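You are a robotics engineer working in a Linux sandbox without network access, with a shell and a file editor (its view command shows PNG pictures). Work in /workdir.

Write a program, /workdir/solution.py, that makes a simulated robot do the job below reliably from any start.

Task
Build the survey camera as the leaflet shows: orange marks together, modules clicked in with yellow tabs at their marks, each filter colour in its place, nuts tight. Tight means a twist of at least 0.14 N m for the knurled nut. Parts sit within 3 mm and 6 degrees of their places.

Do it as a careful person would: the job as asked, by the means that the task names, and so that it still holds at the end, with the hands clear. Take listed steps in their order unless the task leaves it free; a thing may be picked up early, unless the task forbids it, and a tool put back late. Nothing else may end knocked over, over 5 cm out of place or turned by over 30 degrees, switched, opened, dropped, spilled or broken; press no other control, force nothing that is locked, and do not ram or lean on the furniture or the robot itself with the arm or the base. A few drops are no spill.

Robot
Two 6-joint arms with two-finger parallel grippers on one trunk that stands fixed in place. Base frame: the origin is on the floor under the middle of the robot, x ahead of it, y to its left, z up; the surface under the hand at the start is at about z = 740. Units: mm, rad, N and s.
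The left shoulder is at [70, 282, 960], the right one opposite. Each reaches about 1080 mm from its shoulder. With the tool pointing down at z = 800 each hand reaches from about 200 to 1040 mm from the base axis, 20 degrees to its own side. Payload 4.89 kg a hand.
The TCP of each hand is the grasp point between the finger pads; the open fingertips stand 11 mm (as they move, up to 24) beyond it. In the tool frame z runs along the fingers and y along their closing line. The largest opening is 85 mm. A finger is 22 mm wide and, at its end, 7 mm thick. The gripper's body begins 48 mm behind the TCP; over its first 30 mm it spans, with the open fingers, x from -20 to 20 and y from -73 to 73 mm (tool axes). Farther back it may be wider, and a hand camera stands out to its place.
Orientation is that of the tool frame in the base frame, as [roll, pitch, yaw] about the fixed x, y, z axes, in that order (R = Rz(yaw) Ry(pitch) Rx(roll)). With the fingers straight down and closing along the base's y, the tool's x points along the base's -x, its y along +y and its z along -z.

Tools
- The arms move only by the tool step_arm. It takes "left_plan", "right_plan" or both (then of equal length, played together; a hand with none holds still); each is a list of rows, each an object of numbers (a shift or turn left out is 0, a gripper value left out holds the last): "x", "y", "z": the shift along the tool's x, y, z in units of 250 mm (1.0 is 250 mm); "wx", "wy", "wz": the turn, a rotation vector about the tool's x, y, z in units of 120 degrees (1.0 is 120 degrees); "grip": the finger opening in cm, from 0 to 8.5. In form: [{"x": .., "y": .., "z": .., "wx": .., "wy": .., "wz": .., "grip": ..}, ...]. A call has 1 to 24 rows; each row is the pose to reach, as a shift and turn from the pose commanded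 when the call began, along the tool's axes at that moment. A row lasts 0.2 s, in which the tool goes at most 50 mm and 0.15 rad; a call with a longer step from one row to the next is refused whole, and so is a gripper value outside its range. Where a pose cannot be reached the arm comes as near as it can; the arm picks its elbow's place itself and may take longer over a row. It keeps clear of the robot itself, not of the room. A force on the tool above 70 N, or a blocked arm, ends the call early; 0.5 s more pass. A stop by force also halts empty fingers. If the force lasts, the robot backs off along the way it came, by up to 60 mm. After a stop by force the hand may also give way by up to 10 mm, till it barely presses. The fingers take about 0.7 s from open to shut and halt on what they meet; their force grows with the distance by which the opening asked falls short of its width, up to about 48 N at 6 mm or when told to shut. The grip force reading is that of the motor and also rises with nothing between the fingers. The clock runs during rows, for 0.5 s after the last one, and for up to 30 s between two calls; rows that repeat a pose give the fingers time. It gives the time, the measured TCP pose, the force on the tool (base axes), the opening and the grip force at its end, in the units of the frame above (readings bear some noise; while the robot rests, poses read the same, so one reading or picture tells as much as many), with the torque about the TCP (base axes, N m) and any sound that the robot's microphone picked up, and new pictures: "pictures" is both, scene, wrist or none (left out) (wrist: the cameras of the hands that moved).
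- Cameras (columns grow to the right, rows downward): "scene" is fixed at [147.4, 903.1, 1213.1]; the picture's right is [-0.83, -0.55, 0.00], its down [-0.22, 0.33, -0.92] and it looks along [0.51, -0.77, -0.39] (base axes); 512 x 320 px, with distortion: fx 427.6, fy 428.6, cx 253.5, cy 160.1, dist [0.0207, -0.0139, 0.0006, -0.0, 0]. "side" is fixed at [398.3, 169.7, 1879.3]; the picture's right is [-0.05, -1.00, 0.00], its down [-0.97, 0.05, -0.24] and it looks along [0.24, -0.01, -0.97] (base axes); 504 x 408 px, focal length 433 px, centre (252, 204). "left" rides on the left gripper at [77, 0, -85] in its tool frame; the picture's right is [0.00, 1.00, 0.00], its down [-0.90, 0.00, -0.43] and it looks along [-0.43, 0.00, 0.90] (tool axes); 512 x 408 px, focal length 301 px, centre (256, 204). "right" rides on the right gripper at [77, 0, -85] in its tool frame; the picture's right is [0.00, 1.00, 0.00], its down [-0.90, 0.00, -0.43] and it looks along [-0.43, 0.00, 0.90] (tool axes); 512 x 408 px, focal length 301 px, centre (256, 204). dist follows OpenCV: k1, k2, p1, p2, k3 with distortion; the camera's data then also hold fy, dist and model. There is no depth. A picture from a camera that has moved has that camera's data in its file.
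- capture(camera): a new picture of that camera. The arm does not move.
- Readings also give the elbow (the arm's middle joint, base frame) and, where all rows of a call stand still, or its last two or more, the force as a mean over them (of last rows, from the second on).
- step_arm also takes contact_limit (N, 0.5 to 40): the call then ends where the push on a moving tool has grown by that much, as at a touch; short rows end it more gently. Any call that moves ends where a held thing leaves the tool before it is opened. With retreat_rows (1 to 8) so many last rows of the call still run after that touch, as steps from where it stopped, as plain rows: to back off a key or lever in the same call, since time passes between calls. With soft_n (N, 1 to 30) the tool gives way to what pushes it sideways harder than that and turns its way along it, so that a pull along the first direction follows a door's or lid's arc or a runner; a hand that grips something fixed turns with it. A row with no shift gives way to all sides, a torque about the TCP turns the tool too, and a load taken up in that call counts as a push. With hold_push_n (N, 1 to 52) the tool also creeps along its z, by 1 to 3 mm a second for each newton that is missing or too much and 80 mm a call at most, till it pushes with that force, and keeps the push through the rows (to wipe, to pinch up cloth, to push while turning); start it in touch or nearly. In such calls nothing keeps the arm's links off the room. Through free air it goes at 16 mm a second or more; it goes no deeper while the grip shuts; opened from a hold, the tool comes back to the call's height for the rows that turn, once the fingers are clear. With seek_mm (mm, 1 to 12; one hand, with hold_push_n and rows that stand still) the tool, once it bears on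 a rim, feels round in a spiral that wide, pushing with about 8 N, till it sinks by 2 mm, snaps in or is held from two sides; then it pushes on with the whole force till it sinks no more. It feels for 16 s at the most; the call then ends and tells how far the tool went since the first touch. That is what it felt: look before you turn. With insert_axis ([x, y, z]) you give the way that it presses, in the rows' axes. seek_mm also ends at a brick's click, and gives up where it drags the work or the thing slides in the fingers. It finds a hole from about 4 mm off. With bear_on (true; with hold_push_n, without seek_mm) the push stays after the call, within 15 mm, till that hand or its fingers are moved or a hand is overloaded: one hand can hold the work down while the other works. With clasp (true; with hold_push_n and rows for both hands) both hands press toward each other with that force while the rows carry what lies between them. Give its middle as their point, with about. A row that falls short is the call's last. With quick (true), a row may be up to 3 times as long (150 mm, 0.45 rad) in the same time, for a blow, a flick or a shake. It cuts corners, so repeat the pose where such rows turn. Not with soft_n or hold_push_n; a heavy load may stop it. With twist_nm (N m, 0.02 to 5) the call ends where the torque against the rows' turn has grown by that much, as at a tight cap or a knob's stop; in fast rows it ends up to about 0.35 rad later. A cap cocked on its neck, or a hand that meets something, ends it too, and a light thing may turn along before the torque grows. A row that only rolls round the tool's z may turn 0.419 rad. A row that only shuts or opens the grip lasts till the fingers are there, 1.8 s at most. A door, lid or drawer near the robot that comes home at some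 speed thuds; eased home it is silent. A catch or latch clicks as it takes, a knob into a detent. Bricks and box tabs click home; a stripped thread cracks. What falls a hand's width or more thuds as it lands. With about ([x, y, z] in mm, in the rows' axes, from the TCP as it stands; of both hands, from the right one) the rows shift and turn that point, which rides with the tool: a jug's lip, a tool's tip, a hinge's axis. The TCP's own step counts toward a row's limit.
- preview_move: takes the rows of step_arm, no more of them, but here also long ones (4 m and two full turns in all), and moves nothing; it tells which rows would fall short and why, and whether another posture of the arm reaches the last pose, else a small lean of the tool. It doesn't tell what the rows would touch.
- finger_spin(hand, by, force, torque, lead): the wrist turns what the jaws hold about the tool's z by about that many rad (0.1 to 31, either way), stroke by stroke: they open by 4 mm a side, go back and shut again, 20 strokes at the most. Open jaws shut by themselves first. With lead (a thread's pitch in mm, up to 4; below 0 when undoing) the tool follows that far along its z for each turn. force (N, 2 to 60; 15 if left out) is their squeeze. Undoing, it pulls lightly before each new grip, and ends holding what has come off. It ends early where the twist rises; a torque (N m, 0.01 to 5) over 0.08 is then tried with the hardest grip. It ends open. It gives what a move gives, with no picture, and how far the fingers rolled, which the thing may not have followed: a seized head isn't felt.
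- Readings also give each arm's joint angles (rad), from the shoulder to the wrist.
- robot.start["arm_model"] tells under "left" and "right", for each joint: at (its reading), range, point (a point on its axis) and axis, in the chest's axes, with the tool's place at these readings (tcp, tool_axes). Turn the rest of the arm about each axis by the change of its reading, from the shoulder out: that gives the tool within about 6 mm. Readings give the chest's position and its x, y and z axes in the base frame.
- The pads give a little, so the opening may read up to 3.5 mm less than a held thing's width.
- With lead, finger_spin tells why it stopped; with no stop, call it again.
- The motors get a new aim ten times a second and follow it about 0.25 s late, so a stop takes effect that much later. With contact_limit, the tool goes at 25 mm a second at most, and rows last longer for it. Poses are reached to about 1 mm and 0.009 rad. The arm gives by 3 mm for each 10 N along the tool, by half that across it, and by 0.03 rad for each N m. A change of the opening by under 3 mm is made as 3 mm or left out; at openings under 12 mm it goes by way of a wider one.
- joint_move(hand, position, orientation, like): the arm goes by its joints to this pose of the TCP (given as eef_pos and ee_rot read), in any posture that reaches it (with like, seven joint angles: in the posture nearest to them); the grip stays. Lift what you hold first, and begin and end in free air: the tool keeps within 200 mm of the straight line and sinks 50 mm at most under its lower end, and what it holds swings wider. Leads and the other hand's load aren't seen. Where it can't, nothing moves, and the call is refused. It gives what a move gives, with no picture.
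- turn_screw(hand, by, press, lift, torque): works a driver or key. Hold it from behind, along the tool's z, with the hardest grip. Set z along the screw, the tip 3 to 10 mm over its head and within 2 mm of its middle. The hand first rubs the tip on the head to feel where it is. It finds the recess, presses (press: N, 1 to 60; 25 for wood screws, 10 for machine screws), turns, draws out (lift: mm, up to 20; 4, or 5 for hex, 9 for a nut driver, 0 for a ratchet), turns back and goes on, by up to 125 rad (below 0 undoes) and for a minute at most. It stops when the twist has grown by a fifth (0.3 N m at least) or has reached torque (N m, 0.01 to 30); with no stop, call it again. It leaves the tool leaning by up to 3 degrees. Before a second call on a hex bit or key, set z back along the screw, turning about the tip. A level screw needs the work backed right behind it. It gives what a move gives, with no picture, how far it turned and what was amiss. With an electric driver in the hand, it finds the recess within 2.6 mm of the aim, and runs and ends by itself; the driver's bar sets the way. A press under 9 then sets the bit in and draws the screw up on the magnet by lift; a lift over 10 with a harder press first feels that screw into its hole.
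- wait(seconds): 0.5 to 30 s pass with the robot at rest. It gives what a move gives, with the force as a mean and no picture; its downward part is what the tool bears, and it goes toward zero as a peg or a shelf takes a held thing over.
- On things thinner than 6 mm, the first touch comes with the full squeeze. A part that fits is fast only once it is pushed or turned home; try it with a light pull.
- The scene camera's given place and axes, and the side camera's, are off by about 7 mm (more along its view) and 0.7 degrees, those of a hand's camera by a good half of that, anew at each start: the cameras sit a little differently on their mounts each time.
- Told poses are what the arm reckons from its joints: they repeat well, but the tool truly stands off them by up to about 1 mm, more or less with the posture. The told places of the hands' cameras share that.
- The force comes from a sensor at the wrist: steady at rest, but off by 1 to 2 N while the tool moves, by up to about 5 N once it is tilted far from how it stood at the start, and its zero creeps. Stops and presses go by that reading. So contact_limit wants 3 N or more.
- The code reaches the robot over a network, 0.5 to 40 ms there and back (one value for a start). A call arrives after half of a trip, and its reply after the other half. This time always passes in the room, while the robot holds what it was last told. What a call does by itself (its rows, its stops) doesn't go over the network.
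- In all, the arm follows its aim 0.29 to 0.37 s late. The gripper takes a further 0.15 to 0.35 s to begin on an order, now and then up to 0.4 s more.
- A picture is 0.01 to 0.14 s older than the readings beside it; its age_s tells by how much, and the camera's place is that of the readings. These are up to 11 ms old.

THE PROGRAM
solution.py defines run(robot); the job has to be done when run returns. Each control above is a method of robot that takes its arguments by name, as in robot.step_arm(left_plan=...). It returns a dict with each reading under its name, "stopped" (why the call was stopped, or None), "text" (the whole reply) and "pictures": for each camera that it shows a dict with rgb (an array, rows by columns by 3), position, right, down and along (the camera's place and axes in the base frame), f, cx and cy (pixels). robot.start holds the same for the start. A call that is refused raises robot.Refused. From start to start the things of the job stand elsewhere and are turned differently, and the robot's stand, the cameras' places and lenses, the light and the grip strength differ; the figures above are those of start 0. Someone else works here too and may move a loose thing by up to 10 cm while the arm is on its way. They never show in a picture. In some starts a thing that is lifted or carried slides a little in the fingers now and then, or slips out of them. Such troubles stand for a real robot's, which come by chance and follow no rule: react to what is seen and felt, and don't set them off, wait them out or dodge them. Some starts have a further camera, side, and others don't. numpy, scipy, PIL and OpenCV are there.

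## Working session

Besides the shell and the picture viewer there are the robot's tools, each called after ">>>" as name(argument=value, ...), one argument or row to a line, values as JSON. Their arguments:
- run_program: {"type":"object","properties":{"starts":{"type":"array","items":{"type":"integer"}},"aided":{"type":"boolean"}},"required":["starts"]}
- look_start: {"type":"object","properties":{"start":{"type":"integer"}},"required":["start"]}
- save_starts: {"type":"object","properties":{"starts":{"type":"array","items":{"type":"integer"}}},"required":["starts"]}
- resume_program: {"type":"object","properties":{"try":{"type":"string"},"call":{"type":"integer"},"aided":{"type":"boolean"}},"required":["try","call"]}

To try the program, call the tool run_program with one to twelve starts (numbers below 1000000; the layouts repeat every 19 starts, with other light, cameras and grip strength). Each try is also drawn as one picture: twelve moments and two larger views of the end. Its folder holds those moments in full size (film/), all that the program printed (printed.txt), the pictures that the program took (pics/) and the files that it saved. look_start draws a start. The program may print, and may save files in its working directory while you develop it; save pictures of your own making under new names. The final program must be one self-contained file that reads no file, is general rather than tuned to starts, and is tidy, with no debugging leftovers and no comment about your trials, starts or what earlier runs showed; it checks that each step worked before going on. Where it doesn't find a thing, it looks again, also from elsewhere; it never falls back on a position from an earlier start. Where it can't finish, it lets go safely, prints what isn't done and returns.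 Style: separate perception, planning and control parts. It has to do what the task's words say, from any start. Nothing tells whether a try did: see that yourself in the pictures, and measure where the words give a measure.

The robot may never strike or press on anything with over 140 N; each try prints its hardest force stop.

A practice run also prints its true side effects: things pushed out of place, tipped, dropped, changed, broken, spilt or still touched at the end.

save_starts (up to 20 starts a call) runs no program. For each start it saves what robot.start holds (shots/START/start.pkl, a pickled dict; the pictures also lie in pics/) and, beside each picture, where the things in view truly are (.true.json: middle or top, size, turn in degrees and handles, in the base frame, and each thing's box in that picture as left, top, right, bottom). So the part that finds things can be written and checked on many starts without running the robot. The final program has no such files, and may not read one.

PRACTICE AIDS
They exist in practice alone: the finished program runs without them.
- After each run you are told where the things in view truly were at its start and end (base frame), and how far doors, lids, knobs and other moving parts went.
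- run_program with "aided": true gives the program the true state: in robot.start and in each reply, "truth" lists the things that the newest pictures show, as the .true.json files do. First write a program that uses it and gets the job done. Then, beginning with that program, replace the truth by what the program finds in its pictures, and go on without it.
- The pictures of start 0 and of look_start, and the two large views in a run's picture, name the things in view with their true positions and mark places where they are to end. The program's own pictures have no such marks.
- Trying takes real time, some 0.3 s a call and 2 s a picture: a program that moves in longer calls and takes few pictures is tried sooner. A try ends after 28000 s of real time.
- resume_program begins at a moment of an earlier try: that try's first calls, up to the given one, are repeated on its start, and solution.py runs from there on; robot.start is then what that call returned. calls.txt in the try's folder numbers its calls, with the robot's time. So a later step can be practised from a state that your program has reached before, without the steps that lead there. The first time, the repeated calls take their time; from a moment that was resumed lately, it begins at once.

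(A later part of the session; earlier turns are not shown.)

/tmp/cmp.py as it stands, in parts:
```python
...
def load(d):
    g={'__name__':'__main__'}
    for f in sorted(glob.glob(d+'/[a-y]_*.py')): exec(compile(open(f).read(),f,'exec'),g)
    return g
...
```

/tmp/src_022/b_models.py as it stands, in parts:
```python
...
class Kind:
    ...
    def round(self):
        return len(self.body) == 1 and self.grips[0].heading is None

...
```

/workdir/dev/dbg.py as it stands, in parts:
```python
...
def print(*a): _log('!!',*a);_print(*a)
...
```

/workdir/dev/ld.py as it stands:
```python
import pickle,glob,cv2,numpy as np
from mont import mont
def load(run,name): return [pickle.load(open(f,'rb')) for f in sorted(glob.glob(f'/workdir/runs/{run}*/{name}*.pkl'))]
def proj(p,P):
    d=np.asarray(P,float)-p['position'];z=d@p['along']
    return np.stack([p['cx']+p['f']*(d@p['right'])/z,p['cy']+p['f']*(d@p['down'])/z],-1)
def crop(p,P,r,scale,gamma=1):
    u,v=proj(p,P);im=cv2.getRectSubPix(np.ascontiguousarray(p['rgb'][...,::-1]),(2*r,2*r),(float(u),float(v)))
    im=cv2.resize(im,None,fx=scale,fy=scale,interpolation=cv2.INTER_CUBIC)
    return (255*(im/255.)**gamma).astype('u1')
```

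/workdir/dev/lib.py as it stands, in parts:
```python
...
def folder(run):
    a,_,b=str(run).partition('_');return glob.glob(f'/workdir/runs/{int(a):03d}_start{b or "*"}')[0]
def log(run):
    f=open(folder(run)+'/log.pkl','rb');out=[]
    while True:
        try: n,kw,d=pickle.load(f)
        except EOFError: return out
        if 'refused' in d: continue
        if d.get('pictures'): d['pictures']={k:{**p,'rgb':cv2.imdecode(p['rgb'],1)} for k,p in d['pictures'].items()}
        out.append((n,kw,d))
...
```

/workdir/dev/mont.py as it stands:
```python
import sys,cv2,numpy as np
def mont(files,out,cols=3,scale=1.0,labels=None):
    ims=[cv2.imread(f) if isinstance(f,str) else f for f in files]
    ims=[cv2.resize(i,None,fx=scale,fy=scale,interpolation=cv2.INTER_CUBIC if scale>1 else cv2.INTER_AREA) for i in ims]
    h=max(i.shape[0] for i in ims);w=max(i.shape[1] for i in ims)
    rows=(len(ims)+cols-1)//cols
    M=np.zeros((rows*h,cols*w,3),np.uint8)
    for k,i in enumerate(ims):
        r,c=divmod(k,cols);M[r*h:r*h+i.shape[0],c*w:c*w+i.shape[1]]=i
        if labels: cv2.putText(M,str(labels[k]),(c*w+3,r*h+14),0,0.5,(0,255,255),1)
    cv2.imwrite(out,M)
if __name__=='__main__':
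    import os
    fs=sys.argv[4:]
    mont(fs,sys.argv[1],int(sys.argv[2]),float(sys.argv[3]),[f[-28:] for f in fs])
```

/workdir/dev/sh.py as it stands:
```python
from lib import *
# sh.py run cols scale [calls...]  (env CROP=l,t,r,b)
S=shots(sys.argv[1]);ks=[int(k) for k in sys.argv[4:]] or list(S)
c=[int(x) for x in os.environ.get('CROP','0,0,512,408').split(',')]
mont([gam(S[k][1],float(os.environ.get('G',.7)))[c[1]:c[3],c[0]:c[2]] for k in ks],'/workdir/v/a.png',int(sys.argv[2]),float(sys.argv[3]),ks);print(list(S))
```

```bash
cd /workdir/dev; python3 - <<'E'
from lib import *
f=open(folder('22_84')+'/log.pkl','rb');n=-1
last={}
while n<400:
    name,kw,d=pickle.load(f)
    if 'refused' in d: continue
    n+=1
    if n<236: continue
    out=[]
    for t in d.get('truth') or []:
        if ('cup' in t['name'] or 'chassis' in t['name']) and abs(t['centre'][1])<600:
            k=tuple(int(round(x)) for x in t['centre'])+(t['tilt'],)
            nm=t['name']
            if nm not in last or np.linalg.norm(np.subtract(k,last[nm]))>1.9:
                last[nm]=k; out.append((nm,k))
    if out: print(n,name,out)
E
```

```text
236 step_arm [('camera chassis', (792, -50, 763, 0)), ('filter cup', (767, -178, 752, 0)), ('filter cup', (834, -518, 752, 0)), ('filter cup', (672, -159, 752, 0)), ('filter cup', (749, -331, 760, 0)), ('filter cup', (671, -101, 752, 0)), ('filter cup', (666, -248, 752, 0))]
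237 step_arm [('filter cup', (767, -178, 752, 0)), ('filter cup', (834, -518, 752, 0)), ('filter cup', (672, -159, 752, 0)), ('filter cup', (749, -331, 760, 0)), ('filter cup', (671, -101, 752, 0)), ('filter cup', (666, -248, 752, 0))]
238 capture [('filter cup', (767, -178, 752, 0)), ('filter cup', (834, -518, 752, 0)), ('filter cup', (672, -159, 752, 0)), ('filter cup', (749, -331, 760, 0)), ('filter cup', (671, -101, 752, 0)), ('filter cup', (666, -248, 752, 0))]
239 step_arm [('filter cup', (767, -178, 752, 0)), ('filter cup', (834, -518, 752, 0)), ('filter cup', (672, -159, 752, 0)), ('filter cup', (749, -331, 760, 0)), ('filter cup', (671, -101, 752, 0)), ('filter cup', (666, -248, 752, 0))]
240 step_arm [('filter cup', (767, -178, 752, 0)), ('filter cup', (834, -518, 752, 0)), ('filter cup', (672, -159, 752, 0)), ('filter cup', (749, -331, 760, 0)), ('filter cup', (671, -101, 752, 0)), ('filter cup', (666, -248, 752, 0))]
241 capture [('filter cup', (767, -178, 752, 0)), ('filter cup', (834, -518, 752, 0)), ('filter cup', (672, -159, 752, 0)), ('filter cup', (749, -331, 760, 0)), ('filter cup', (671, -101, 752, 0)), ('filter cup', (666, -248, 752, 0))]
242 step_arm [('filter cup', (767, -178, 752, 0)), ('filter cup', (834, -518, 752, 0)), ('filter cup', (672, -159, 752, 0)), ('filter cup', (749, -331, 760, 0)), ('filter cup', (671, -101, 752, 0)), ('filter cup', (666, -248, 752, 0))]
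243 step_arm [('filter cup', (767, -178, 752, 0)), ('filter cup', (834, -518, 752, 0)), ('filter cup', (672, -159, 752, 0)), ('filter cup', (749, -331, 760, 0)), ('filter cup', (671, -101, 752, 0)), ('filter cup', (666, -248, 752, 0))]
244 step_arm [('filter cup', (767, -178, 752, 0)), ('filter cup', (834, -518, 752, 0)), ('filter cup', (672, -159, 752, 0)), ('filter cup', (749, -331, 760, 0)), ('filter cup', (671, -101, 752, 0)), ('filter cup', (666, -248, 752, 0))]
245 step_arm [('filter cup', (767, -178, 752, 0)), ('filter cup', (834, -518, 752, 0)), ('filter cup', (672, -159, 752, 0)), ('filter cup', (749, -331, 760, 0)), ('filter cup', (672, -102, 752, 0)), ('filter cup', (666, -248, 752, 0))]
246 step_arm [('filter cup', (767, -178, 752, 0)), ('filter cup', (834, -518, 752, 0)), ('filter cup', (672, -159, 752, 0)), ('filter cup', (749, -331, 760, 0)), ('filter cup', (672, -102, 814, 0)), ('filter cup', (666, -248, 752, 0))]
247 step_arm [('filter cup', (767, -178, 752, 0)), ('filter cup', (834, -518, 752, 0)), ('filter cup', (672, -159, 752, 0)), ('filter cup', (749, -331, 760, 0)), ('filter cup', (812, -5, 829, 0)), ('filter cup', (666, -248, 752, 0))]
248 capture [('filter cup', (767, -178, 752, 0)), ('filter cup', (834, -518, 752, 0)), ('filter cup', (672, -159, 752, 0)), ('filter cup', (749, -331, 760, 0)), ('filter cup', (812, -5, 829, 0)), ('filter cup', (666, -248, 752, 0))]
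249 step_arm [('filter cup', (767, -178, 752, 0)), ('filter cup', (834, -518, 752, 0)), ('filter cup', (672, -159, 752, 0)), ('filter cup', (749, -331, 760, 0)), ('filter cup', (813, -4, 829, 0)), ('filter cup', (666, -248, 752, 0))]
250 step_arm [('filter cup', (767, -178, 752, 0)), ('filter cup', (834, -518, 752, 0)), ('filter cup', (672, -159, 752, 0)), ('filter cup', (749, -331, 760, 0)), ('filter cup', (812, -2, 828, 0)), ('filter cup', (666, -248, 752, 0))]
251 step_arm [('filter cup', (767, -178, 752, 0)), ('filter cup', (834, -518, 752, 0)), ('filter cup', (672, -159, 752, 0)), ('filter cup', (749, -331, 760, 0)), ('filter cup', (812, -2, 774, 0)), ('filter cup', (666, -248, 752, 0))]
252 step_arm [('filter cup', (767, -178, 752, 0)), ('filter cup', (834, -518, 752, 0)), ('filter cup', (672, -159, 752, 0)), ('filter cup', (749, -331, 760, 0)), ('filter cup', (812, -2, 775, 0)), ('filter cup', (666, -248, 752, 0))]
253 step_arm [('filter cup', (767, -178, 752, 0)), ('filter cup', (834, -518, 752, 0)), ('filter cup', (672, -159, 752, 0)), ('filter cup', (749, -331, 760, 0)), ('filter cup', (812, -2, 775, 0)), ('filter cup', (666, -248, 752, 0))]
254 step_arm [('filter cup', (767, -178, 752, 0)), ('filter cup', (834, -518, 752, 0)), ('filter cup', (672, -159, 752, 0)), ('filter cup', (749, -331, 760, 0)), ('filter cup', (811, -2, 774, 0)), ('filter cup', (666, -248, 752, 0))]
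255 step_arm [('filter cup', (767, -178, 752, 0)), ('filter cup', (834, -518, 752, 0)), ('filter cup', (672, -159, 752, 0)), ('filter cup', (749, -331, 760, 0)), ('filter cup', (811, -2, 773, 0)), ('filter cup', (666, -248, 752, 0))]
256 step_arm [('filter cup', (767, -178, 752, 0)), ('filter cup', (834, -518, 752, 0)), ('filter cup', (672, -159, 752, 0)), ('filter cup', (749, -331, 760, 0)), ('filter cup', (812, -3, 766, 0)), ('filter cup', (666, -248, 752, 0))]
257 step_arm [('filter cup', (767, -178, 752, 0)), ('filter cup', (834, -518, 752, 0)), ('filter cup', (672, -159, 752, 0)), ('filter cup', (749, -331, 760, 0)), ('filter cup', (812, -3, 766, 0)), ('filter cup', (666, -248, 752, 0))]
258 step_arm [('filter cup', (767, -178, 752, 0)), ('filter cup', (834, -518, 752, 0)), ('filter cup', (672, -159, 752, 0)), ('filter cup', (749, -331, 760, 0)), ('filter cup', (812, -3, 766, 0)), ('filter cup', (666, -248, 752, 0))]
259 step_arm [('filter cup', (767, -178, 752, 0)), ('filter cup', (834, -518, 752, 0)), ('filter cup', (672, -159, 752, 0)), ('filter cup', (749, -331, 760, 0)), ('filter cup', (812, -3, 766, 0)), ('filter cup', (666, -248, 752, 0))]
260 capture [('filter cup', (767, -178, 752, 0)), ('filter cup', (834, -518, 752, 0)), ('filter cup', (672, -159, 752, 0)), ('filter cup', (749, -331, 760, 0)), ('filter cup', (812, -3, 766, 0)), ('filter cup', (666, -248, 752, 0))]
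261 step_arm [('filter cup', (767, -178, 752, 0)), ('filter cup', (834, -518, 752, 0)), ('filter cup', (672, -159, 752, 0)), ('filter cup', (749, -331, 760, 0)), ('filter cup', (812, -3, 766, 0)), ('filter cup', (666, -248, 752, 0))]
262 capture [('filter cup', (767, -178, 752, 0)), ('filter cup', (834, -518, 752, 0)), ('filter cup', (672, -159, 752, 0)), ('filter cup', (749, -331, 760, 0)), ('filter cup', (812, -3, 766, 0)), ('filter cup', (666, -248, 752, 0))]
263 step_arm [('filter cup', (767, -178, 752, 0)), ('filter cup', (834, -518, 752, 0)), ('filter cup', (672, -159, 752, 0)), ('filter cup', (749, -331, 760, 0)), ('filter cup', (812, -3, 766, 0)), ('filter cup', (666, -248, 752, 0))]
264 step_arm [('filter cup', (767, -178, 752, 0)), ('filter cup', (834, -518, 752, 0)), ('filter cup', (672, -159, 752, 0)), ('filter cup', (749, -331, 760, 0)), ('filter cup', (812, -3, 766, 0)), ('filter cup', (666, -248, 752, 0))]
265 step_arm [('filter cup', (767, -178, 752, 0)), ('filter cup', (834, -518, 752, 0)), ('filter cup', (672, -159, 752, 0)), ('filter cup', (749, -331, 760, 0)), ('filter cup', (812, -3, 766, 0)), ('filter cup', (666, -248, 752, 0))]
266 step_arm [('filter cup', (767, -178, 752, 0)), ('filter cup', (834, -518, 752, 0)), ('filter cup', (672, -159, 752, 0)), ('filter cup', (749, -331, 760, 0)), ('filter cup', (812, -3, 766, 0)), ('filter cup', (666, -248, 752, 0))]
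267 step_arm [('filter cup', (767, -178, 752, 0)), ('filter cup', (834, -518, 815, 0)), ('filter cup', (672, -159, 752, 0)), ('filter cup', (749, -331, 760, 0)), ('filter cup', (812, -3, 766, 0)), ('filter cup', (666, -248, 752, 0))]
268 step_arm [('filter cup', (767, -178, 752, 0)), ('filter cup', (774, -100, 828, 0)), ('filter cup', (672, -159, 752, 0)), ('filter cup', (749, -331, 760, 0)), ('filter cup', (812, -3, 766, 0)), ('filter cup', (666, -248, 752, 0))]
269 capture [('filter cup', (767, -178, 752, 0)), ('filter cup', (774, -100, 828, 0)), ('filter cup', (672, -159, 752, 0)), ('filter cup', (749, -331, 760, 0)), ('filter cup', (812, -3, 766, 0)), ('filter cup', (666, -248, 752, 0))]
270 step_arm [('filter cup', (767, -178, 752, 0)), ('filter cup', (774, -100, 828, 0)), ('filter cup', (672, -159, 752, 0)), ('filter cup', (749, -331, 760, 0)), ('filter cup', (812, -3, 766, 0)), ('filter cup', (666, -248, 752, 0))]
271 step_arm [('filter cup', (767, -178, 752, 0)), ('filter cup', (774, -100, 774, 0)), ('filter cup', (672, -159, 752, 0)), ('filter cup', (749, -331, 760, 0)), ('filter cup', (812, -3, 766, 0)), ('filter cup', (666, -248, 752, 0))]
272 step_arm [('filter cup', (767, -178, 752, 0)), ('filter cup', (774, -100, 774, 0)), ('filter cup', (672, -159, 752, 0)), ('filter cup', (749, -331, 760, 0)), ('filter cup', (812, -3, 766, 0)), ('filter cup', (666, -248, 752, 0))]
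273 step_arm [('filter cup', (767, -178, 752, 0)), ('filter cup', (774, -100, 774, 0)), ('filter cup', (672, -159, 752, 0)), ('filter cup', (749, -331, 760, 0)), ('filter cup', (812, -3, 766, 0)), ('filter cup', (666, -248, 752, 0))]
274 step_arm [('filter cup', (767, -178, 752, 0)), ('filter cup', (774, -101, 766, 0)), ('filter cup', (672, -159, 752, 0)), ('filter cup', (749, -331, 760, 0)), ('filter cup', (812, -3, 766, 0)), ('filter cup', (666, -248, 752, 0))]
275 step_arm [('filter cup', (767, -178, 752, 0)), ('filter cup', (774, -100, 766, 0)), ('filter cup', (672, -159, 752, 0)), ('filter cup', (749, -331, 760, 0)), ('filter cup', (812, -3, 766, 0)), ('filter cup', (666, -248, 752, 0))]
276 step_arm [('filter cup', (767, -178, 752, 0)), ('filter cup', (774, -100, 766, 0)), ('filter cup', (672, -159, 752, 0)), ('filter cup', (749, -331, 760, 0)), ('filter cup', (812, -3, 766, 0)), ('filter cup', (666, -248, 752, 0))]
277 step_arm [('filter cup', (767, -178, 752, 0)), ('filter cup', (774, -100, 766, 0)), ('filter cup', (672, -159, 752, 0)), ('filter cup', (749, -331, 760, 0)), ('filter cup', (812, -3, 766, 0)), ('filter cup', (666, -248, 752, 0))]
278 capture [('filter cup', (767, -178, 752, 0)), ('filter cup', (774, -100, 766, 0)), ('filter cup', (672, -159, 752, 0)), ('filter cup', (749, -331, 760, 0)), ('filter cup', (812, -3, 766, 0)), ('filter cup', (666, -248, 752, 0))]
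279 step_arm [('filter cup', (767, -178, 752, 0)), ('filter cup', (774, -100, 766, 0)), ('filter cup', (672, -159, 752, 0)), ('filter cup', (749, -331, 760, 0)), ('filter cup', (812, -3, 766, 0)), ('filter cup', (666, -248, 752, 0))]
280 capture [('filter cup', (767, -178, 752, 0)), ('filter cup', (774, -100, 766, 0)), ('filter cup', (672, -159, 752, 0)), ('filter cup', (749, -331, 760, 0)), ('filter cup', (812, -3, 766, 0)), ('filter cup', (666, -248, 752, 0))]
281 step_arm [('filter cup', (767, -178, 752, 0)), ('filter cup', (774, -100, 766, 0)), ('filter cup', (672, -159, 752, 0)), ('filter cup', (749, -331, 760, 0)), ('filter cup', (812, -3, 766, 0)), ('filter cup', (666, -248, 752, 0))]
282 step_arm [('filter cup', (767, -178, 752, 0)), ('filter cup', (774, -100, 766, 0)), ('filter cup', (672, -159, 752, 0)), ('filter cup', (749, -331, 760, 0)), ('filter cup', (812, -3, 766, 0)), ('filter cup', (666, -248, 752, 0))]
283 step_arm [('filter cup', (767, -178, 752, 0)), ('filter cup', (774, -100, 766, 0)), ('filter cup', (672, -159, 752, 0)), ('filter cup', (749, -331, 760, 0)), ('filter cup', (812, -3, 766, 0)), ('filter cup', (666, -248, 752, 0))]
284 step_arm [('filter cup', (767, -177, 814, 0)), ('filter cup', (774, -100, 766, 0)), ('filter cup', (672, -159, 752, 0)), ('filter cup', (749, -331, 760, 0)), ('filter cup', (812, -3, 766, 0)), ('filter cup', (666, -248, 752, 0))]
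285 step_arm [('filter cup', (825, -94, 828, 0)), ('filter cup', (774, -100, 766, 0)), ('filter cup', (672, -159, 752, 0)), ('filter cup', (749, -331, 760, 0)), ('filter cup', (812, -3, 766, 0)), ('filter cup', (666, -248, 752, 0))]
286 capture [('filter cup', (825, -94, 828, 0)), ('filter cup', (774, -100, 766, 0)), ('filter cup', (672, -159, 752, 0)), ('filter cup', (749, -331, 760, 0)), ('filter cup', (812, -3, 766, 0)), ('filter cup', (666, -248, 752, 0))]
287 step_arm [('filter cup', (825, -94, 828, 0)), ('filter cup', (774, -100, 766, 0)), ('filter cup', (672, -159, 752, 0)), ('filter cup', (749, -331, 760, 0)), ('filter cup', (812, -3, 766, 0)), ('filter cup', (666, -248, 752, 0))]
288 step_arm [('filter cup', (825, -94, 775, 0)), ('filter cup', (774, -100, 766, 0)), ('filter cup', (672, -159, 752, 0)), ('filter cup', (749, -331, 760, 0)), ('filter cup', (812, -3, 766, 0)), ('filter cup', (666, -248, 752, 0))]
289 step_arm [('filter cup', (825, -93, 774, 0)), ('filter cup', (774, -100, 766, 0)), ('filter cup', (672, -159, 752, 0)), ('filter cup', (749, -331, 760, 0)), ('filter cup', (812, -3, 766, 0)), ('filter cup', (666, -248, 752, 0))]
290 step_arm [('filter cup', (824, -94, 775, 0)), ('filter cup', (774, -100, 766, 0)), ('filter cup', (672, -159, 752, 0)), ('filter cup', (749, -331, 760, 0)), ('filter cup', (812, -3, 766, 0)), ('filter cup', (666, -248, 752, 0))]
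291 step_arm [('filter cup', (824, -94, 775, 0)), ('filter cup', (774, -100, 766, 0)), ('filter cup', (672, -159, 752, 0)), ('filter cup', (749, -331, 760, 0)), ('filter cup', (812, -3, 766, 0)), ('filter cup', (666, -248, 752, 0))]
292 step_arm [('filter cup', (825, -93, 775, 0)), ('filter cup', (774, -100, 766, 0)), ('filter cup', (672, -159, 752, 0)), ('filter cup', (749, -331, 760, 0)), ('filter cup', (812, -3, 766, 0)), ('filter cup', (666, -248, 752, 0))]
293 step_arm [('filter cup', (825, -93, 766, 0)), ('filter cup', (774, -100, 766, 0)), ('filter cup', (672, -159, 752, 0)), ('filter cup', (749, -331, 760, 0)), ('filter cup', (812, -3, 766, 0)), ('filter cup', (666, -248, 752, 0))]
294 step_arm [('filter cup', (825, -93, 766, 0)), ('filter cup', (774, -100, 766, 0)), ('filter cup', (672, -159, 752, 0)), ('filter cup', (749, -331, 760, 0)), ('filter cup', (812, -3, 766, 0)), ('filter cup', (666, -248, 752, 0))]
295 step_arm [('filter cup', (825, -93, 766, 0)), ('filter cup', (774, -100, 766, 0)), ('filter cup', (672, -159, 752, 0)), ('filter cup', (749, -331, 760, 0)), ('filter cup', (812, -3, 766, 0)), ('filter cup', (666, -248, 752, 0))]
296 step_arm [('filter cup', (825, -93, 766, 0)), ('filter cup', (774, -100, 766, 0)), ('filter cup', (672, -159, 752, 0)), ('filter cup', (749, -331, 760, 0)), ('filter cup', (812, -3, 766, 0)), ('filter cup', (666, -248, 752, 0))]
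297 capture [('filter cup', (825, -93, 766, 0)), ('filter cup', (774, -100, 766, 0)), ('filter cup', (672, -159, 752, 0)), ('filter cup', (749, -331, 760, 0)), ('filter cup', (812, -3, 766, 0)), ('filter cup', (666, -248, 752, 0))]
298 step_arm [('filter cup', (825, -93, 766, 0)), ('filter cup', (774, -100, 766, 0)), ('filter cup', (672, -159, 752, 0)), ('filter cup', (749, -331, 760, 0)), ('filter cup', (812, -3, 766, 0)), ('filter cup', (666, -248, 752, 0))]
299 capture [('filter cup', (825, -93, 766, 0)), ('filter cup', (774, -100, 766, 0)), ('filter cup', (672, -159, 752, 0)), ('filter cup', (749, -331, 760, 0)), ('filter cup', (812, -3, 766, 0)), ('filter cup', (666, -248, 752, 0))]
< truncated lines 65-101 >
...ter cup', (802, -88, 769, 71)), ('filter cup', (773, -100, 766, 0)), ('filter cup', (672, -159, 752, 0)), ('filter cup', (769, -54, 766, 0)), ('filter cup', (812, -3, 766, 0)), ('filter cup', (763, -8, 766, 0))]
337 step_arm [('filter cup', (802, -88, 769, 71)), ('filter cup', (773, -100, 766, 0)), ('filter cup', (672, -159, 752, 0)), ('filter cup', (769, -54, 766, 0)), ('filter cup', (812, -3, 766, 0)), ('filter cup', (763, -8, 766, 0))]
338 capture [('filter cup', (802, -88, 769, 71)), ('filter cup', (773, -100, 766, 0)), ('filter cup', (672, -159, 752, 0)), ('filter cup', (769, -54, 766, 0)), ('filter cup', (812, -3, 766, 0)), ('filter cup', (763, -8, 766, 0))]
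339 step_arm [('filter cup', (802, -88, 769, 71)), ('filter cup', (773, -100, 766, 0)), ('filter cup', (672, -159, 752, 0)), ('filter cup', (769, -54, 766, 0)), ('filter cup', (812, -3, 766, 0)), ('filter cup', (763, -8, 766, 0))]
340 step_arm [('filter cup', (802, -88, 769, 71)), ('filter cup', (773, -100, 766, 0)), ('filter cup', (672, -159, 752, 0)), ('filter cup', (769, -54, 766, 0)), ('filter cup', (812, -3, 766, 0)), ('filter cup', (763, -8, 766, 0))]
341 step_arm [('filter cup', (802, -88, 769, 71)), ('filter cup', (773, -100, 766, 0)), ('filter cup', (672, -159, 752, 0)), ('filter cup', (769, -54, 766, 0)), ('filter cup', (812, -3, 766, 0)), ('filter cup', (763, -8, 766, 0))]
342 step_arm [('filter cup', (802, -88, 769, 71)), ('filter cup', (773, -100, 766, 0)), ('filter cup', (672, -159, 752, 0)), ('filter cup', (769, -54, 766, 0)), ('filter cup', (812, -3, 766, 0)), ('filter cup', (763, -8, 766, 0))]
343 step_arm [('filter cup', (802, -88, 769, 71)), ('filter cup', (773, -100, 766, 0)), ('filter cup', (671, -159, 814, 0)), ('filter cup', (769, -54, 766, 0)), ('filter cup', (812, -3, 766, 0)), ('filter cup', (763, -8, 766, 0))]
344 step_arm [('filter cup', (802, -88, 769, 71)), ('filter cup', (773, -100, 766, 0)), ('filter cup', (819, -47, 827, 1)), ('filter cup', (769, -54, 766, 0)), ('filter cup', (812, -3, 766, 0)), ('filter cup', (763, -8, 766, 0))]
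345 capture [('filter cup', (802, -88, 769, 71)), ('filter cup', (773, -100, 766, 0)), ('filter cup', (819, -47, 827, 1)), ('filter cup', (769, -54, 766, 0)), ('filter cup', (812, -3, 766, 0)), ('filter cup', (763, -8, 766, 0))]
346 step_arm [('filter cup', (802, -88, 769, 71)), ('filter cup', (773, -100, 766, 0)), ('filter cup', (818, -48, 828, 1)), ('filter cup', (769, -54, 766, 0)), ('filter cup', (812, -3, 766, 0)), ('filter cup', (763, -8, 766, 0))]
347 step_arm [('filter cup', (802, -88, 769, 71)), ('filter cup', (773, -100, 766, 0)), ('filter cup', (817, -48, 828, 1)), ('filter cup', (769, -54, 766, 0)), ('filter cup', (812, -3, 766, 0)), ('filter cup', (763, -8, 766, 0))]
348 step_arm [('filter cup', (802, -88, 769, 71)), ('filter cup', (773, -100, 766, 0)), ('filter cup', (817, -48, 773, 0)), ('filter cup', (769, -54, 766, 0)), ('filter cup', (812, -3, 766, 0)), ('filter cup', (763, -8, 766, 0))]
349 step_arm [('filter cup', (802, -88, 769, 71)), ('filter cup', (773, -100, 766, 0)), ('filter cup', (817, -48, 775, 0)), ('filter cup', (769, -54, 766, 0)), ('filter cup', (812, -3, 766, 0)), ('filter cup', (763, -8, 766, 0))]
350 step_arm [('filter cup', (801, -88, 769, 72)), ('filter cup', (773, -100, 766, 0)), ('filter cup', (817, -48, 766, 0)), ('filter cup', (768, -54, 766, 0)), ('filter cup', (812, -3, 766, 0)), ('filter cup', (763, -8, 766, 0))]
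351 step_arm [('filter cup', (801, -88, 769, 72)), ('filter cup', (773, -100, 766, 0)), ('filter cup', (817, -48, 766, 0)), ('filter cup', (769, -54, 766, 0)), ('filter cup', (812, -3, 766, 0)), ('filter cup', (763, -8, 766, 0))]
352 step_arm [('filter cup', (800, -92, 769, 68)), ('filter cup', (771, -101, 766, 1)), ('filter cup', (816, -49, 766, 0)), ('filter cup', (767, -55, 766, 0)), ('filter cup', (811, -4, 766, 0)), ('filter cup', (762, -8, 766, 0))]
353 step_arm [('filter cup', (801, -92, 769, 67)), ('filter cup', (771, -101, 766, 0)), ('filter cup', (816, -49, 766, 0)), ('filter cup', (767, -55, 766, 0)), ('filter cup', (811, -4, 766, 0)), ('filter cup', (762, -8, 766, 0))]
354 capture [('filter cup', (801, -92, 769, 67)), ('filter cup', (771, -101, 766, 0)), ('filter cup', (816, -49, 766, 0)), ('filter cup', (767, -55, 766, 0)), ('filter cup', (811, -4, 766, 0)), ('filter cup', (762, -8, 766, 0))]
355 step_arm [('filter cup', (801, -92, 769, 67)), ('filter cup', (771, -101, 766, 0)), ('filter cup', (816, -49, 766, 0)), ('filter cup', (767, -55, 766, 0)), ('filter cup', (811, -4, 766, 0)), ('filter cup', (762, -8, 766, 0))]
356 step_arm [('filter cup', (801, -92, 769, 67)), ('filter cup', (771, -101, 766, 0)), ('filter cup', (816, -49, 766, 0)), ('filter cup', (767, -55, 766, 0)), ('filter cup', (811, -4, 766, 0)), ('filter cup', (762, -8, 766, 0))]
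357 capture [('filter cup', (801, -92, 769, 67)), ('filter cup', (771, -101, 766, 0)), ('filter cup', (816, -49, 766, 0)), ('filter cup', (767, -55, 766, 0)), ('filter cup', (811, -4, 766, 0)), ('filter cup', (762, -8, 766, 0))]
358 step_arm [('filter cup', (801, -92, 769, 67)), ('filter cup', (771, -101, 766, 0)), ('filter cup', (816, -49, 766, 0)), ('filter cup', (767, -55, 766, 0)), ('filter cup', (811, -4, 766, 0)), ('filter cup', (762, -8, 766, 0))]
359 step_arm [('filter cup', (801, -92, 769, 67)), ('filter cup', (771, -101, 766, 0)), ('filter cup', (816, -49, 766, 0)), ('filter cup', (767, -55, 766, 0)), ('filter cup', (811, -4, 766, 0)), ('filter cup', (762, -8, 766, 0))]
360 capture [('filter cup', (801, -92, 769, 67)), ('filter cup', (771, -101, 766, 0)), ('filter cup', (816, -49, 766, 0)), ('filter cup', (767, -55, 766, 0)), ('filter cup', (811, -4, 766, 0)), ('filter cup', (762, -8, 766, 0))]
361 step_arm [('filter cup', (801, -92, 769, 67)), ('filter cup', (771, -101, 766, 0)), ('filter cup', (816, -49, 766, 0)), ('filter cup', (767, -55, 766, 0)), ('filter cup', (811, -4, 766, 0)), ('filter cup', (762, -8, 766, 0))]
362 step_arm [('filter cup', (801, -92, 769, 67)), ('filter cup', (771, -101, 766, 0)), ('filter cup', (816, -49, 766, 0)), ('filter cup', (767, -55, 766, 0)), ('filter cup', (811, -4, 766, 0)), ('filter cup', (762, -8, 766, 0))]
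363 step_arm [('filter cup', (801, -92, 769, 67)), ('filter cup', (771, -101, 766, 0)), ('filter cup', (816, -49, 766, 0)), ('filter cup', (767, -55, 766, 0)), ('filter cup', (811, -4, 766, 0)), ('filter cup', (762, -8, 766, 0))]
364 step_arm [('filter cup', (801, -92, 769, 67)), ('filter cup', (771, -101, 766, 0)), ('filter cup', (816, -49, 766, 0)), ('filter cup', (767, -55, 766, 0)), ('filter cup', (811, -4, 766, 0)), ('filter cup', (762, -8, 766, 0))]
365 step_arm [('filter cup', (801, -92, 769, 67)), ('filter cup', (771, -101, 766, 0)), ('filter cup', (816, -49, 766, 0)), ('filter cup', (767, -55, 766, 0)), ('filter cup', (811, -4, 766, 0)), ('filter cup', (762, -8, 766, 0))]
366 step_arm [('filter cup', (801, -92, 769, 67)), ('filter cup', (771, -101, 766, 0)), ('filter cup', (816, -49, 766, 0)), ('filter cup', (767, -55, 766, 0)), ('filter cup', (811, -4, 766, 0)), ('filter cup', (762, -8, 766, 0))]
367 step_arm [('filter cup', (801, -92, 769, 67)), ('filter cup', (771, -101, 766, 0)), ('filter cup', (816, -49, 766, 0)), ('filter cup', (767, -55, 766, 0)), ('filter cup', (811, -4, 766, 0)), ('filter cup', (762, -8, 766, 0))]
368 step_arm [('filter cup', (801, -92, 769, 67)), ('filter cup', (771, -101, 766, 0)), ('filter cup', (816, -49, 766, 0)), ('filter cup', (767, -55, 766, 0)), ('filter cup', (811, -4, 766, 0)), ('filter cup', (762, -8, 766, 0))]
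369 step_arm [('filter cup', (801, -92, 769, 67)), ('filter cup', (771, -101, 766, 0)), ('filter cup', (816, -49, 766, 0)), ('filter cup', (767, -55, 766, 0)), ('filter cup', (811, -4, 766, 0)), ('filter cup', (762, -8, 766, 0))]
370 step_arm [('filter cup', (801, -92, 769, 67)), ('filter cup', (771, -101, 766, 0)), ('filter cup', (816, -49, 766, 0)), ('filter cup', (767, -55, 766, 0)), ('filter cup', (811, -4, 766, 0)), ('filter cup', (762, -8, 766, 0))]
371 step_arm [('filter cup', (801, -92, 769, 67)), ('filter cup', (771, -101, 766, 0)), ('filter cup', (816, -49, 766, 0)), ('filter cup', (767, -55, 766, 0)), ('filter cup', (811, -4, 766, 0)), ('filter cup', (762, -8, 766, 0))]
372 step_arm [('filter cup', (801, -92, 769, 67)), ('filter cup', (771, -101, 766, 0)), ('filter cup', (816, -49, 766, 0)), ('filter cup', (767, -55, 766, 0)), ('filter cup', (811, -4, 766, 0)), ('filter cup', (762, -8, 766, 0))]
373 step_arm [('filter cup', (801, -92, 769, 67)), ('filter cup', (771, -101, 766, 0)), ('filter cup', (816, -49, 766, 0)), ('filter cup', (767, -55, 766, 0)), ('filter cup', (811, -4, 766, 0)), ('filter cup', (762, -8, 766, 0))]
374 step_arm [('filter cup', (801, -92, 769, 67)), ('filter cup', (771, -101, 766, 0)), ('filter cup', (816, -48, 766, 0)), ('filter cup', (767, -55, 766, 0)), ('filter cup', (811, -4, 766, 0)), ('filter cup', (762, -8, 766, 0))]
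375 step_arm [('filter cup', (801, -92, 769, 66)), ('filter cup', (771, -101, 766, 0)), ('filter cup', (816, -48, 766, 0)), ('filter cup', (767, -55, 766, 0)), ('filter cup', (811, -4, 766, 0)), ('filter cup', (762, -8, 766, 0))]
376 step_arm [('filter cup', (801, -92, 769, 67)), ('filter cup', (771, -101, 766, 0)), ('filter cup', (816, -48, 766, 0)), ('filter cup', (767, -55, 766, 0)), ('filter cup', (811, -4, 766, 0)), ('filter cup', (762, -8, 766, 0))]
377 step_arm [('camera chassis', (789, -51, 763, 0)), ('filter cup', (797, -91, 768, 69)), ('filter cup', (767, -100, 766, 0)), ('filter cup', (814, -51, 766, 0)), ('filter cup', (765, -55, 766, 0)), ('filter cup', (811, -5, 766, 0)), ('filter cup', (762, -9, 766, 0))]
378 step_arm [('camera chassis', (789, -49, 763, 0)), ('filter cup', (797, -89, 769, 69)), ('filter cup', (767, -98, 766, 0)), ('filter cup', (814, -49, 766, 0)), ('filter cup', (765, -53, 766, 0)), ('filter cup', (811, -3, 766, 0)), ('filter cup', (762, -7, 766, 0))]
379 step_arm [('filter cup', (796, -88, 769, 71)), ('filter cup', (766, -97, 766, 0)), ('filter cup', (814, -48, 766, 0)), ('filter cup', (765, -52, 766, 0)), ('filter cup', (811, -2, 766, 0)), ('filter cup', (761, -6, 766, 0))]
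380 step_arm [('filter cup', (796, -88, 769, 71)), ('filter cup', (766, -97, 766, 0)), ('filter cup', (814, -48, 766, 0)), ('filter cup', (765, -52, 766, 0)), ('filter cup', (811, -2, 766, 0)), ('filter cup', (761, -6, 766, 0))]
381 step_arm [('filter cup', (796, -88, 769, 71)), ('filter cup', (766, -97, 766, 0)), ('filter cup', (814, -48, 766, 0)), ('filter cup', (765, -52, 766, 0)), ('filter cup', (811, -2, 766, 0)), ('filter cup', (761, -6, 766, 0))]
382 step_arm [('filter cup', (796, -88, 769, 71)), ('filter cup', (766, -97, 766, 0)), ('filter cup', (814, -48, 766, 0)), ('filter cup', (765, -52, 766, 0)), ('filter cup', (811, -2, 766, 0)), ('filter cup', (761, -6, 766, 0))]
383 step_arm [('filter cup', (796, -88, 769, 71)), ('filter cup', (766, -97, 766, 0)), ('filter cup', (814, -48, 766, 0)), ('filter cup', (765, -52, 766, 0)), ('filter cup', (811, -2, 766, 0)), ('filter cup', (761, -6, 766, 0))]
384 step_arm [('filter cup', (796, -88, 769, 71)), ('filter cup', (766, -97, 766, 0)), ('filter cup', (814, -48, 766, 0)), ('filter cup', (765, -52, 766, 0)), ('filter cup', (811, -2, 766, 0)), ('filter cup', (761, -6, 766, 0))]
385 step_arm [('filter cup', (796, -88, 769, 71)), ('filter cup', (766, -97, 766, 0)), ('filter cup', (814, -48, 766, 0)), ('filter cup', (765, -52, 766, 0)), ('filter cup', (811, -2, 766, 0)), ('filter cup', (761, -6, 766, 0))]
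386 step_arm [('filter cup', (796, -88, 769, 71)), ('filter cup', (766, -97, 766, 0)), ('filter cup', (814, -48, 766, 0)), ('filter cup', (765, -52, 766, 0)), ('filter cup', (811, -2, 766, 0)), ('filter cup', (761, -6, 766, 0))]
387 capture [('filter cup', (796, -88, 769, 71)), ('filter cup', (766, -97, 766, 0)), ('filter cup', (814, -48, 766, 0)), ('filter cup', (765, -52, 766, 0)), ('filter cup', (811, -2, 766, 0)), ('filter cup', (761, -6, 766, 0))]
388 step_arm [('filter cup', (796, -88, 769, 71)), ('filter cup', (766, -97, 766, 0)), ('filter cup', (814, -48, 766, 0)), ('filter cup', (765, -52, 766, 0)), ('filter cup', (811, -2, 766, 0)), ('filter cup', (761, -6, 766, 0))]
389 capture [('filter cup', (796, -88, 769, 71)), ('filter cup', (766, -97, 766, 0)), ('filter cup', (814, -48, 766, 0)), ('filter cup', (765, -52, 766, 0)), ('filter cup', (811, -2, 766, 0)), ('filter cup', (761, -6, 766, 0))]
390 step_arm [('filter cup', (796, -88, 769, 71)), ('filter cup', (766, -97, 766, 0)), ('filter cup', (814, -48, 766, 0)), ('filter cup', (765, -52, 766, 0)), ('filter cup', (811, -2, 766, 0)), ('filter cup', (761, -6, 766, 0))]
391 step_arm [('filter cup', (796, -88, 769, 71)), ('filter cup', (766, -97, 766, 0)), ('filter cup', (814, -48, 766, 0)), ('filter cup', (765, -52, 766, 0)), ('filter cup', (811, -2, 766, 0)), ('filter cup', (761, -6, 766, 0))]
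392 capture [('filter cup', (796, -88, 769, 71)), ('filter cup', (766, -97, 766, 0)), ('filter cup', (814, -48, 766, 0)), ('filter cup', (765, -52, 766, 0)), ('filter cup', (811, -2, 766, 0)), ('filter cup', (761, -6, 766, 0))]
393 step_arm [('filter cup', (796, -88, 769, 71)), ('filter cup', (766, -97, 766, 0)), ('filter cup', (814, -48, 766, 0)), ('filter cup', (765, -52, 766, 0)), ('filter cup', (811, -2, 766, 0)), ('filter cup', (761, -6, 766, 0))]
394 step_arm [('filter cup', (796, -88, 769, 71)), ('filter cup', (766, -97, 766, 0)), ('filter cup', (814, -48, 766, 0)), ('filter cup', (765, -52, 766, 0)), ('filter cup', (811, -2, 766, 0)), ('filter cup', (761, -6, 766, 0))]
395 step_arm [('filter cup', (796, -88, 769, 71)), ('filter cup', (766, -97, 766, 0)), ('filter cup', (814, -48, 766, 0)), ('filter cup', (765, -52, 766, 0)), ('filter cup', (811, -2, 766, 0)), ('filter cup', (761, -6, 766, 0))]
396 step_arm [('filter cup', (796, -88, 769, 71)), ('filter cup', (766, -97, 766, 0)), ('filter cup', (814, -48, 766, 0)), ('filter cup', (765, -52, 766, 0)), ('filter cup', (811, -2, 766, 0)), ('filter cup', (761, -6, 766, 0))]
397 step_arm [('filter cup', (796, -88, 769, 71)), ('filter cup', (766, -97, 766, 0)), ('filter cup', (814, -48, 766, 0)), ('filter cup', (765, -52, 766, 0)), ('filter cup', (811, -2, 766, 0)), ('filter cup', (761, -6, 766, 0))]
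398 step_arm [('filter cup', (796, -88, 769, 71)), ('filter cup', (766, -97, 766, 0)), ('filter cup', (814, -48, 766, 0)), ('filter cup', (765, -52, 766, 0)), ('filter cup', (811, -2, 766, 0)), ('filter cup', (761, -6, 766, 0))]
399 step_arm [('filter cup', (796, -88, 769, 71)), ('filter cup', (766, -97, 766, 0)), ('filter cup', (814, -48, 766, 0)), ('filter cup', (765, -52, 766, 0)), ('filter cup', (811, -2, 766, 0)), ('filter cup', (761, -6, 766, 0))]
400 step_arm [('filter cup', (796, -88, 769, 71)), ('filter cup', (766, -97, 766, 0)), ('filter cup', (814, -48, 766, 0)), ('filter cup', (765, -52, 766, 0)), ('filter cup', (811, -2, 766, 0)), ('filter cup', (761, -6, 766, 0))]
```

```bash
cd /workdir/dev; python3 sh.py 22_84 3 0.9 297 318 335 354 357 360 | tail -1
```

```text
[3, 5, 7, 9, 12, 14, 16, 18, 20, 22, 24, 26, 28, 31, 33, 35, 37, 39, 41, 43, 57, 68, 80, 91, 94, 97, 114, 116, 124, 133, 135, 144, 156, 158, 165, 174, 176, 186, 195, 197, 203, 211, 213, 223, 238, 241, 248, 260, 262, 269, 278, 280, 286, 297, 299, 306, 318, 320, 328, 335, 338, 345, 354, 357, 360, 387, 389, 392, 423, 425, 427, 429, 432, 434, 436, 438, 440, 442, 445, 471, 473, 475, 477, 480, 482, 484, 486, 488, 490, 493, 501, 503, 505, 507, 510, 512, 514, 516, 518, 520, 523, 547, 549, 551, 553, 556, 558, 560, 562, 564, 566, 569, 597, 599, 602, 626, 628, 630, 632, 635, 637, 639, 641, 643, 645, 648, 674, 676, 678, 687, 689, 691, 693, 696, 698, 700, 702, 704, 706, 709, 711, 758, 760, 762, 764, 767, 769, 771, 773, 775, 777, 780, 782]
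```

```bash
cd /workdir/dev; python3 - <<'E'
from lib import *
f=open(folder('22_84')+'/log.pkl','rb');n=-1
last=None
while n<337:
    name,kw,d=pickle.load(f)
    if 'refused' in d: continue
    n+=1
    if n<296: continue
    c=[t for t in d.get('truth') or [] if 'cup' in t['name']][0]
    k=tuple(int(round(x)) for x in c['centre'])+(c['tilt'],)
    if k!=last: print(n,name,k,d.get('heard'),d['right_eef_pos'],d['right_finger_gap'], d['clock']); last=k
E
```

```text
296 step_arm (825, -93, 766, 0) None [824.0, -92.2, 845.6] 45.2 535.9
332 step_arm (807, -92, 773, 52) None [763.3, -7.9, 787.6] 31.6 592.6
333 step_arm (802, -88, 769, 71) None [763.3, -7.9, 787.6] 44.5 594.3
```

View /workdir/v/a.png

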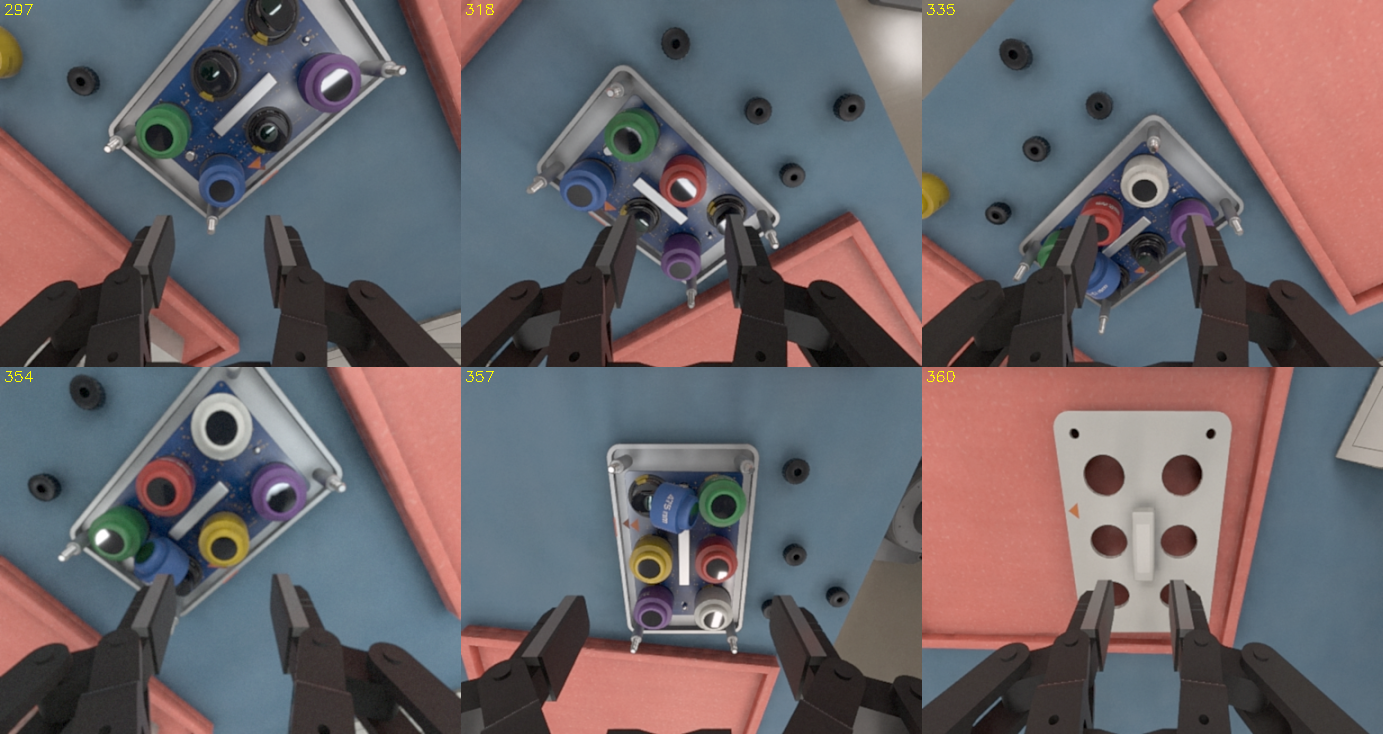

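```bash
cd /workdir; sed -n 24,150p src/c_scene.py
```

```text
class Scene:
    """The assembly, the loose parts, the trays and the free bench."""

    def __init__(self):
        self.bench_z = BENCH_Z
        self.done = []
        self.assembly = None
        self.loose = []
        self.misses = []    # the places where handling a part has failed
        self.lost_at = {}   # by the name of a part, where it was last known to be
        self.unsure = []    # sightings that have to be checked from near by
        self.grid = Grid((350, -900), (1200, 900), 2.0)
        self.bench = self.tray = self.ground = np.zeros(self.grid.shape, bool)
        self.bench_room = self.tray_room = np.zeros(self.grid.shape, np.float32)
        self.rims = self.fixtures = np.empty((0, 4))

    @property
    def steps_left(self):
        return [step for step in LEAFLET if step not in self.done]

    def wanted(self):
        """How many parts of each kind and colour are needed besides the known ones."""
        return (collections.Counter((step.kind, step.colour) for step in self.steps_left)
                - collections.Counter((part.kind, part.colour) for part in self.loose))

    def missing(self):
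        """The parts that are needed but not known, the large ones first."""
        return [Part(kind, np.eye(4), mark=0.0, colour=colour, stray=True)
                for kind, colour in sorted(self.wanted().elements(), key=lambda item: -item[0].radius)]

    def misses_at(self, place):
        return sum(np.linalg.norm(miss - place) < 12 for miss in self.misses)

    def doubtful(self):
        """The parts that have failed so often that they may not lie as they seem to."""
        return [part for part in self.loose if not part.stray and self.misses_at(part.place) >= 2]

    def long_parts(self):
        return [part for part in [self.assembly] + self.loose if part and part.kind.long]

    def obstacles(self, without=()):
        """Everything that stands on the bench, as discs (x, y, radius, top)."""
        parts = [part for part in [self.assembly] + self.loose if part not in without]
        return np.vstack([self.fixtures] + [part.discs() for part in parts])

    def _search(self, views, kind):
        known = [part for part in self.long_parts() if part.kind.name == kind.name]
        sightings = [fit_long_part(view, kind, part.pose) for view in views for part in known]
        if not any(sightings):
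            sightings = [find_long_part(view, kind, view.eye[:2] + (150, 0), np.array([220, 300]), self.bench_z)
                         for view in views]
        return agreed(filter(None, sightings))[:1]

    def read_long_parts(self, views):
        """Finds chassis, board and cover in views from high up. A chassis that doesn't show is
        taken to be covered."""
        self.assembly = next(iter(self._search(views, assembly_kind(self.done))), self.assembly)
        parts = [part for step in self.steps_left if step.kind.long for part in self._search(views, step.kind)]
        self.loose = [part for part in parts if not (self.assembly and part.overlaps(self.assembly))]

    def read_all(self, views):
        """Builds the scene anew from views from high up. Small parts that may have fallen over
        are left to be hunted for: doubtful ones and, once a part has been lost, those in new places."""
        def trusted(part):
            return part.kind.long or not self.lost_at or any(
                old.name == part.name and apart(old.pose, part.pose) < 10 for old in before)

        for part in self.doubtful():
            self.lose(part, part.place)
            self.misses = [miss for miss in self.misses if np.linalg.norm(miss - part.place) >= 12]
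        before = [part for part in self.loose if not part.stray]
        self.unsure = [part for part in self.loose if part.stray]
        self.read_long_parts(views)
        small = agreed(part for view in views for part in find_small_parts(
            view, view.eye[:2] + (150, 0), np.array([300, 450]), self.bench_z, self.long_parts()))
        self._map_ground(views, self.loose + small)
        parts, self.loose = self.loose + small, []
        for part in parts:
            if self.belongs(part) and self.wanted()[part.kind, part.colour]:
                (self.loose if trusted(part) else self.unsure).append(part)

    def surface(self):
        """Points on all known parts and on the trays' rims, and their paints."""
        chassis = self.assembly.pose
        parts = [Part(step.kind, step.seat(chassis), colour=step.colour) for step in self.done]
        parts += [Part(CHASSIS, chassis)] + self.loose
        post = [ring(np.eye(4), 4.0, -z, 10) for z in np.arange(0, TRAY_RIM, 1.5)] + [ring(np.eye(4), 2.0, 0, 6)]
        rims = (self.rims[:, None, [0, 1, 3]] + np.vstack(post)).reshape(-1, 3)
        rim_paints = np.full(len(rims), list(PAINTS).index('tray rim'))
        return (np.vstack([rims] + [apply(part.pose, part.skin.points) for part in parts]),
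                np.concatenate([rim_paints] + [part.skin.paints for part in parts]))

    def evidence(self, views):
        """What the views show besides everything that is known."""
        def beyond(view):
            floor, *above = (view.ground(pixels, self.bench_z + z) for z in (0, 30, 60, 100))
            leaflet = [~self.ground[self.grid.cell(points)] & (points[..., 0] > self.assembly.place[0])
                       for points in above]
            return np.any([~self.ground[self.grid.cell(floor)]] + leaflet, axis=0)

        pixels, known = np.moveaxis(np.indices(views[0].hidden.shape)[::-1], 0, -1), self.surface()
        return [Evidence(view, known, beyond(view)) for view in views]

    def relief(self):
        """Gives a function that tells how high the ground and all that is known reach at given places."""
        heights, (points, _) = self.bench_z + TRAY_FLOOR * (self.tray_room > 3), self.surface()
        np.maximum.at(heights, self.grid.cell(points), points[:, 2])
        heights = ndimage.grey_erosion(ndimage.grey_closing(heights, 2), 3)
        return lambda places: heights[self.grid.cell(places)]

    def stray_places(self, views, sought):
        """Where views from high up hint at a missing part. Unsure sightings and places near where
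        parts were lost come earlier, and those that were tried in vain come later."""
        def near(place, reach):
            return np.exp(-np.sum((places - place) ** 2, axis=2) / reach ** 2)

        places = self.grid.points(0.0)[..., :2]
        region = ndimage.binary_dilation(self.ground, iterations=5) & (near(self.assembly.place, STATION) > 1 / np.e)
        bias = np.max([0 * region] + [(0.3 if name == sought.name else 0.1) * near(place, 80)
                                      for name, place in self.lost_at.items()], axis=0)
        bias = (bias + sum(0.4 * near(part.place, 20) for part in self.unsure if part.name == sought.name)
                - sum(0.15 * near(miss, 25) for miss in self.misses))
        return stray_places(self.evidence(views), sought, self.grid, region, self.bench_z, bias)

    def add_stray(self, part, near, high):
        """Takes in a part that was hunted down. One that stands on the ground as it should is no stray."""
```

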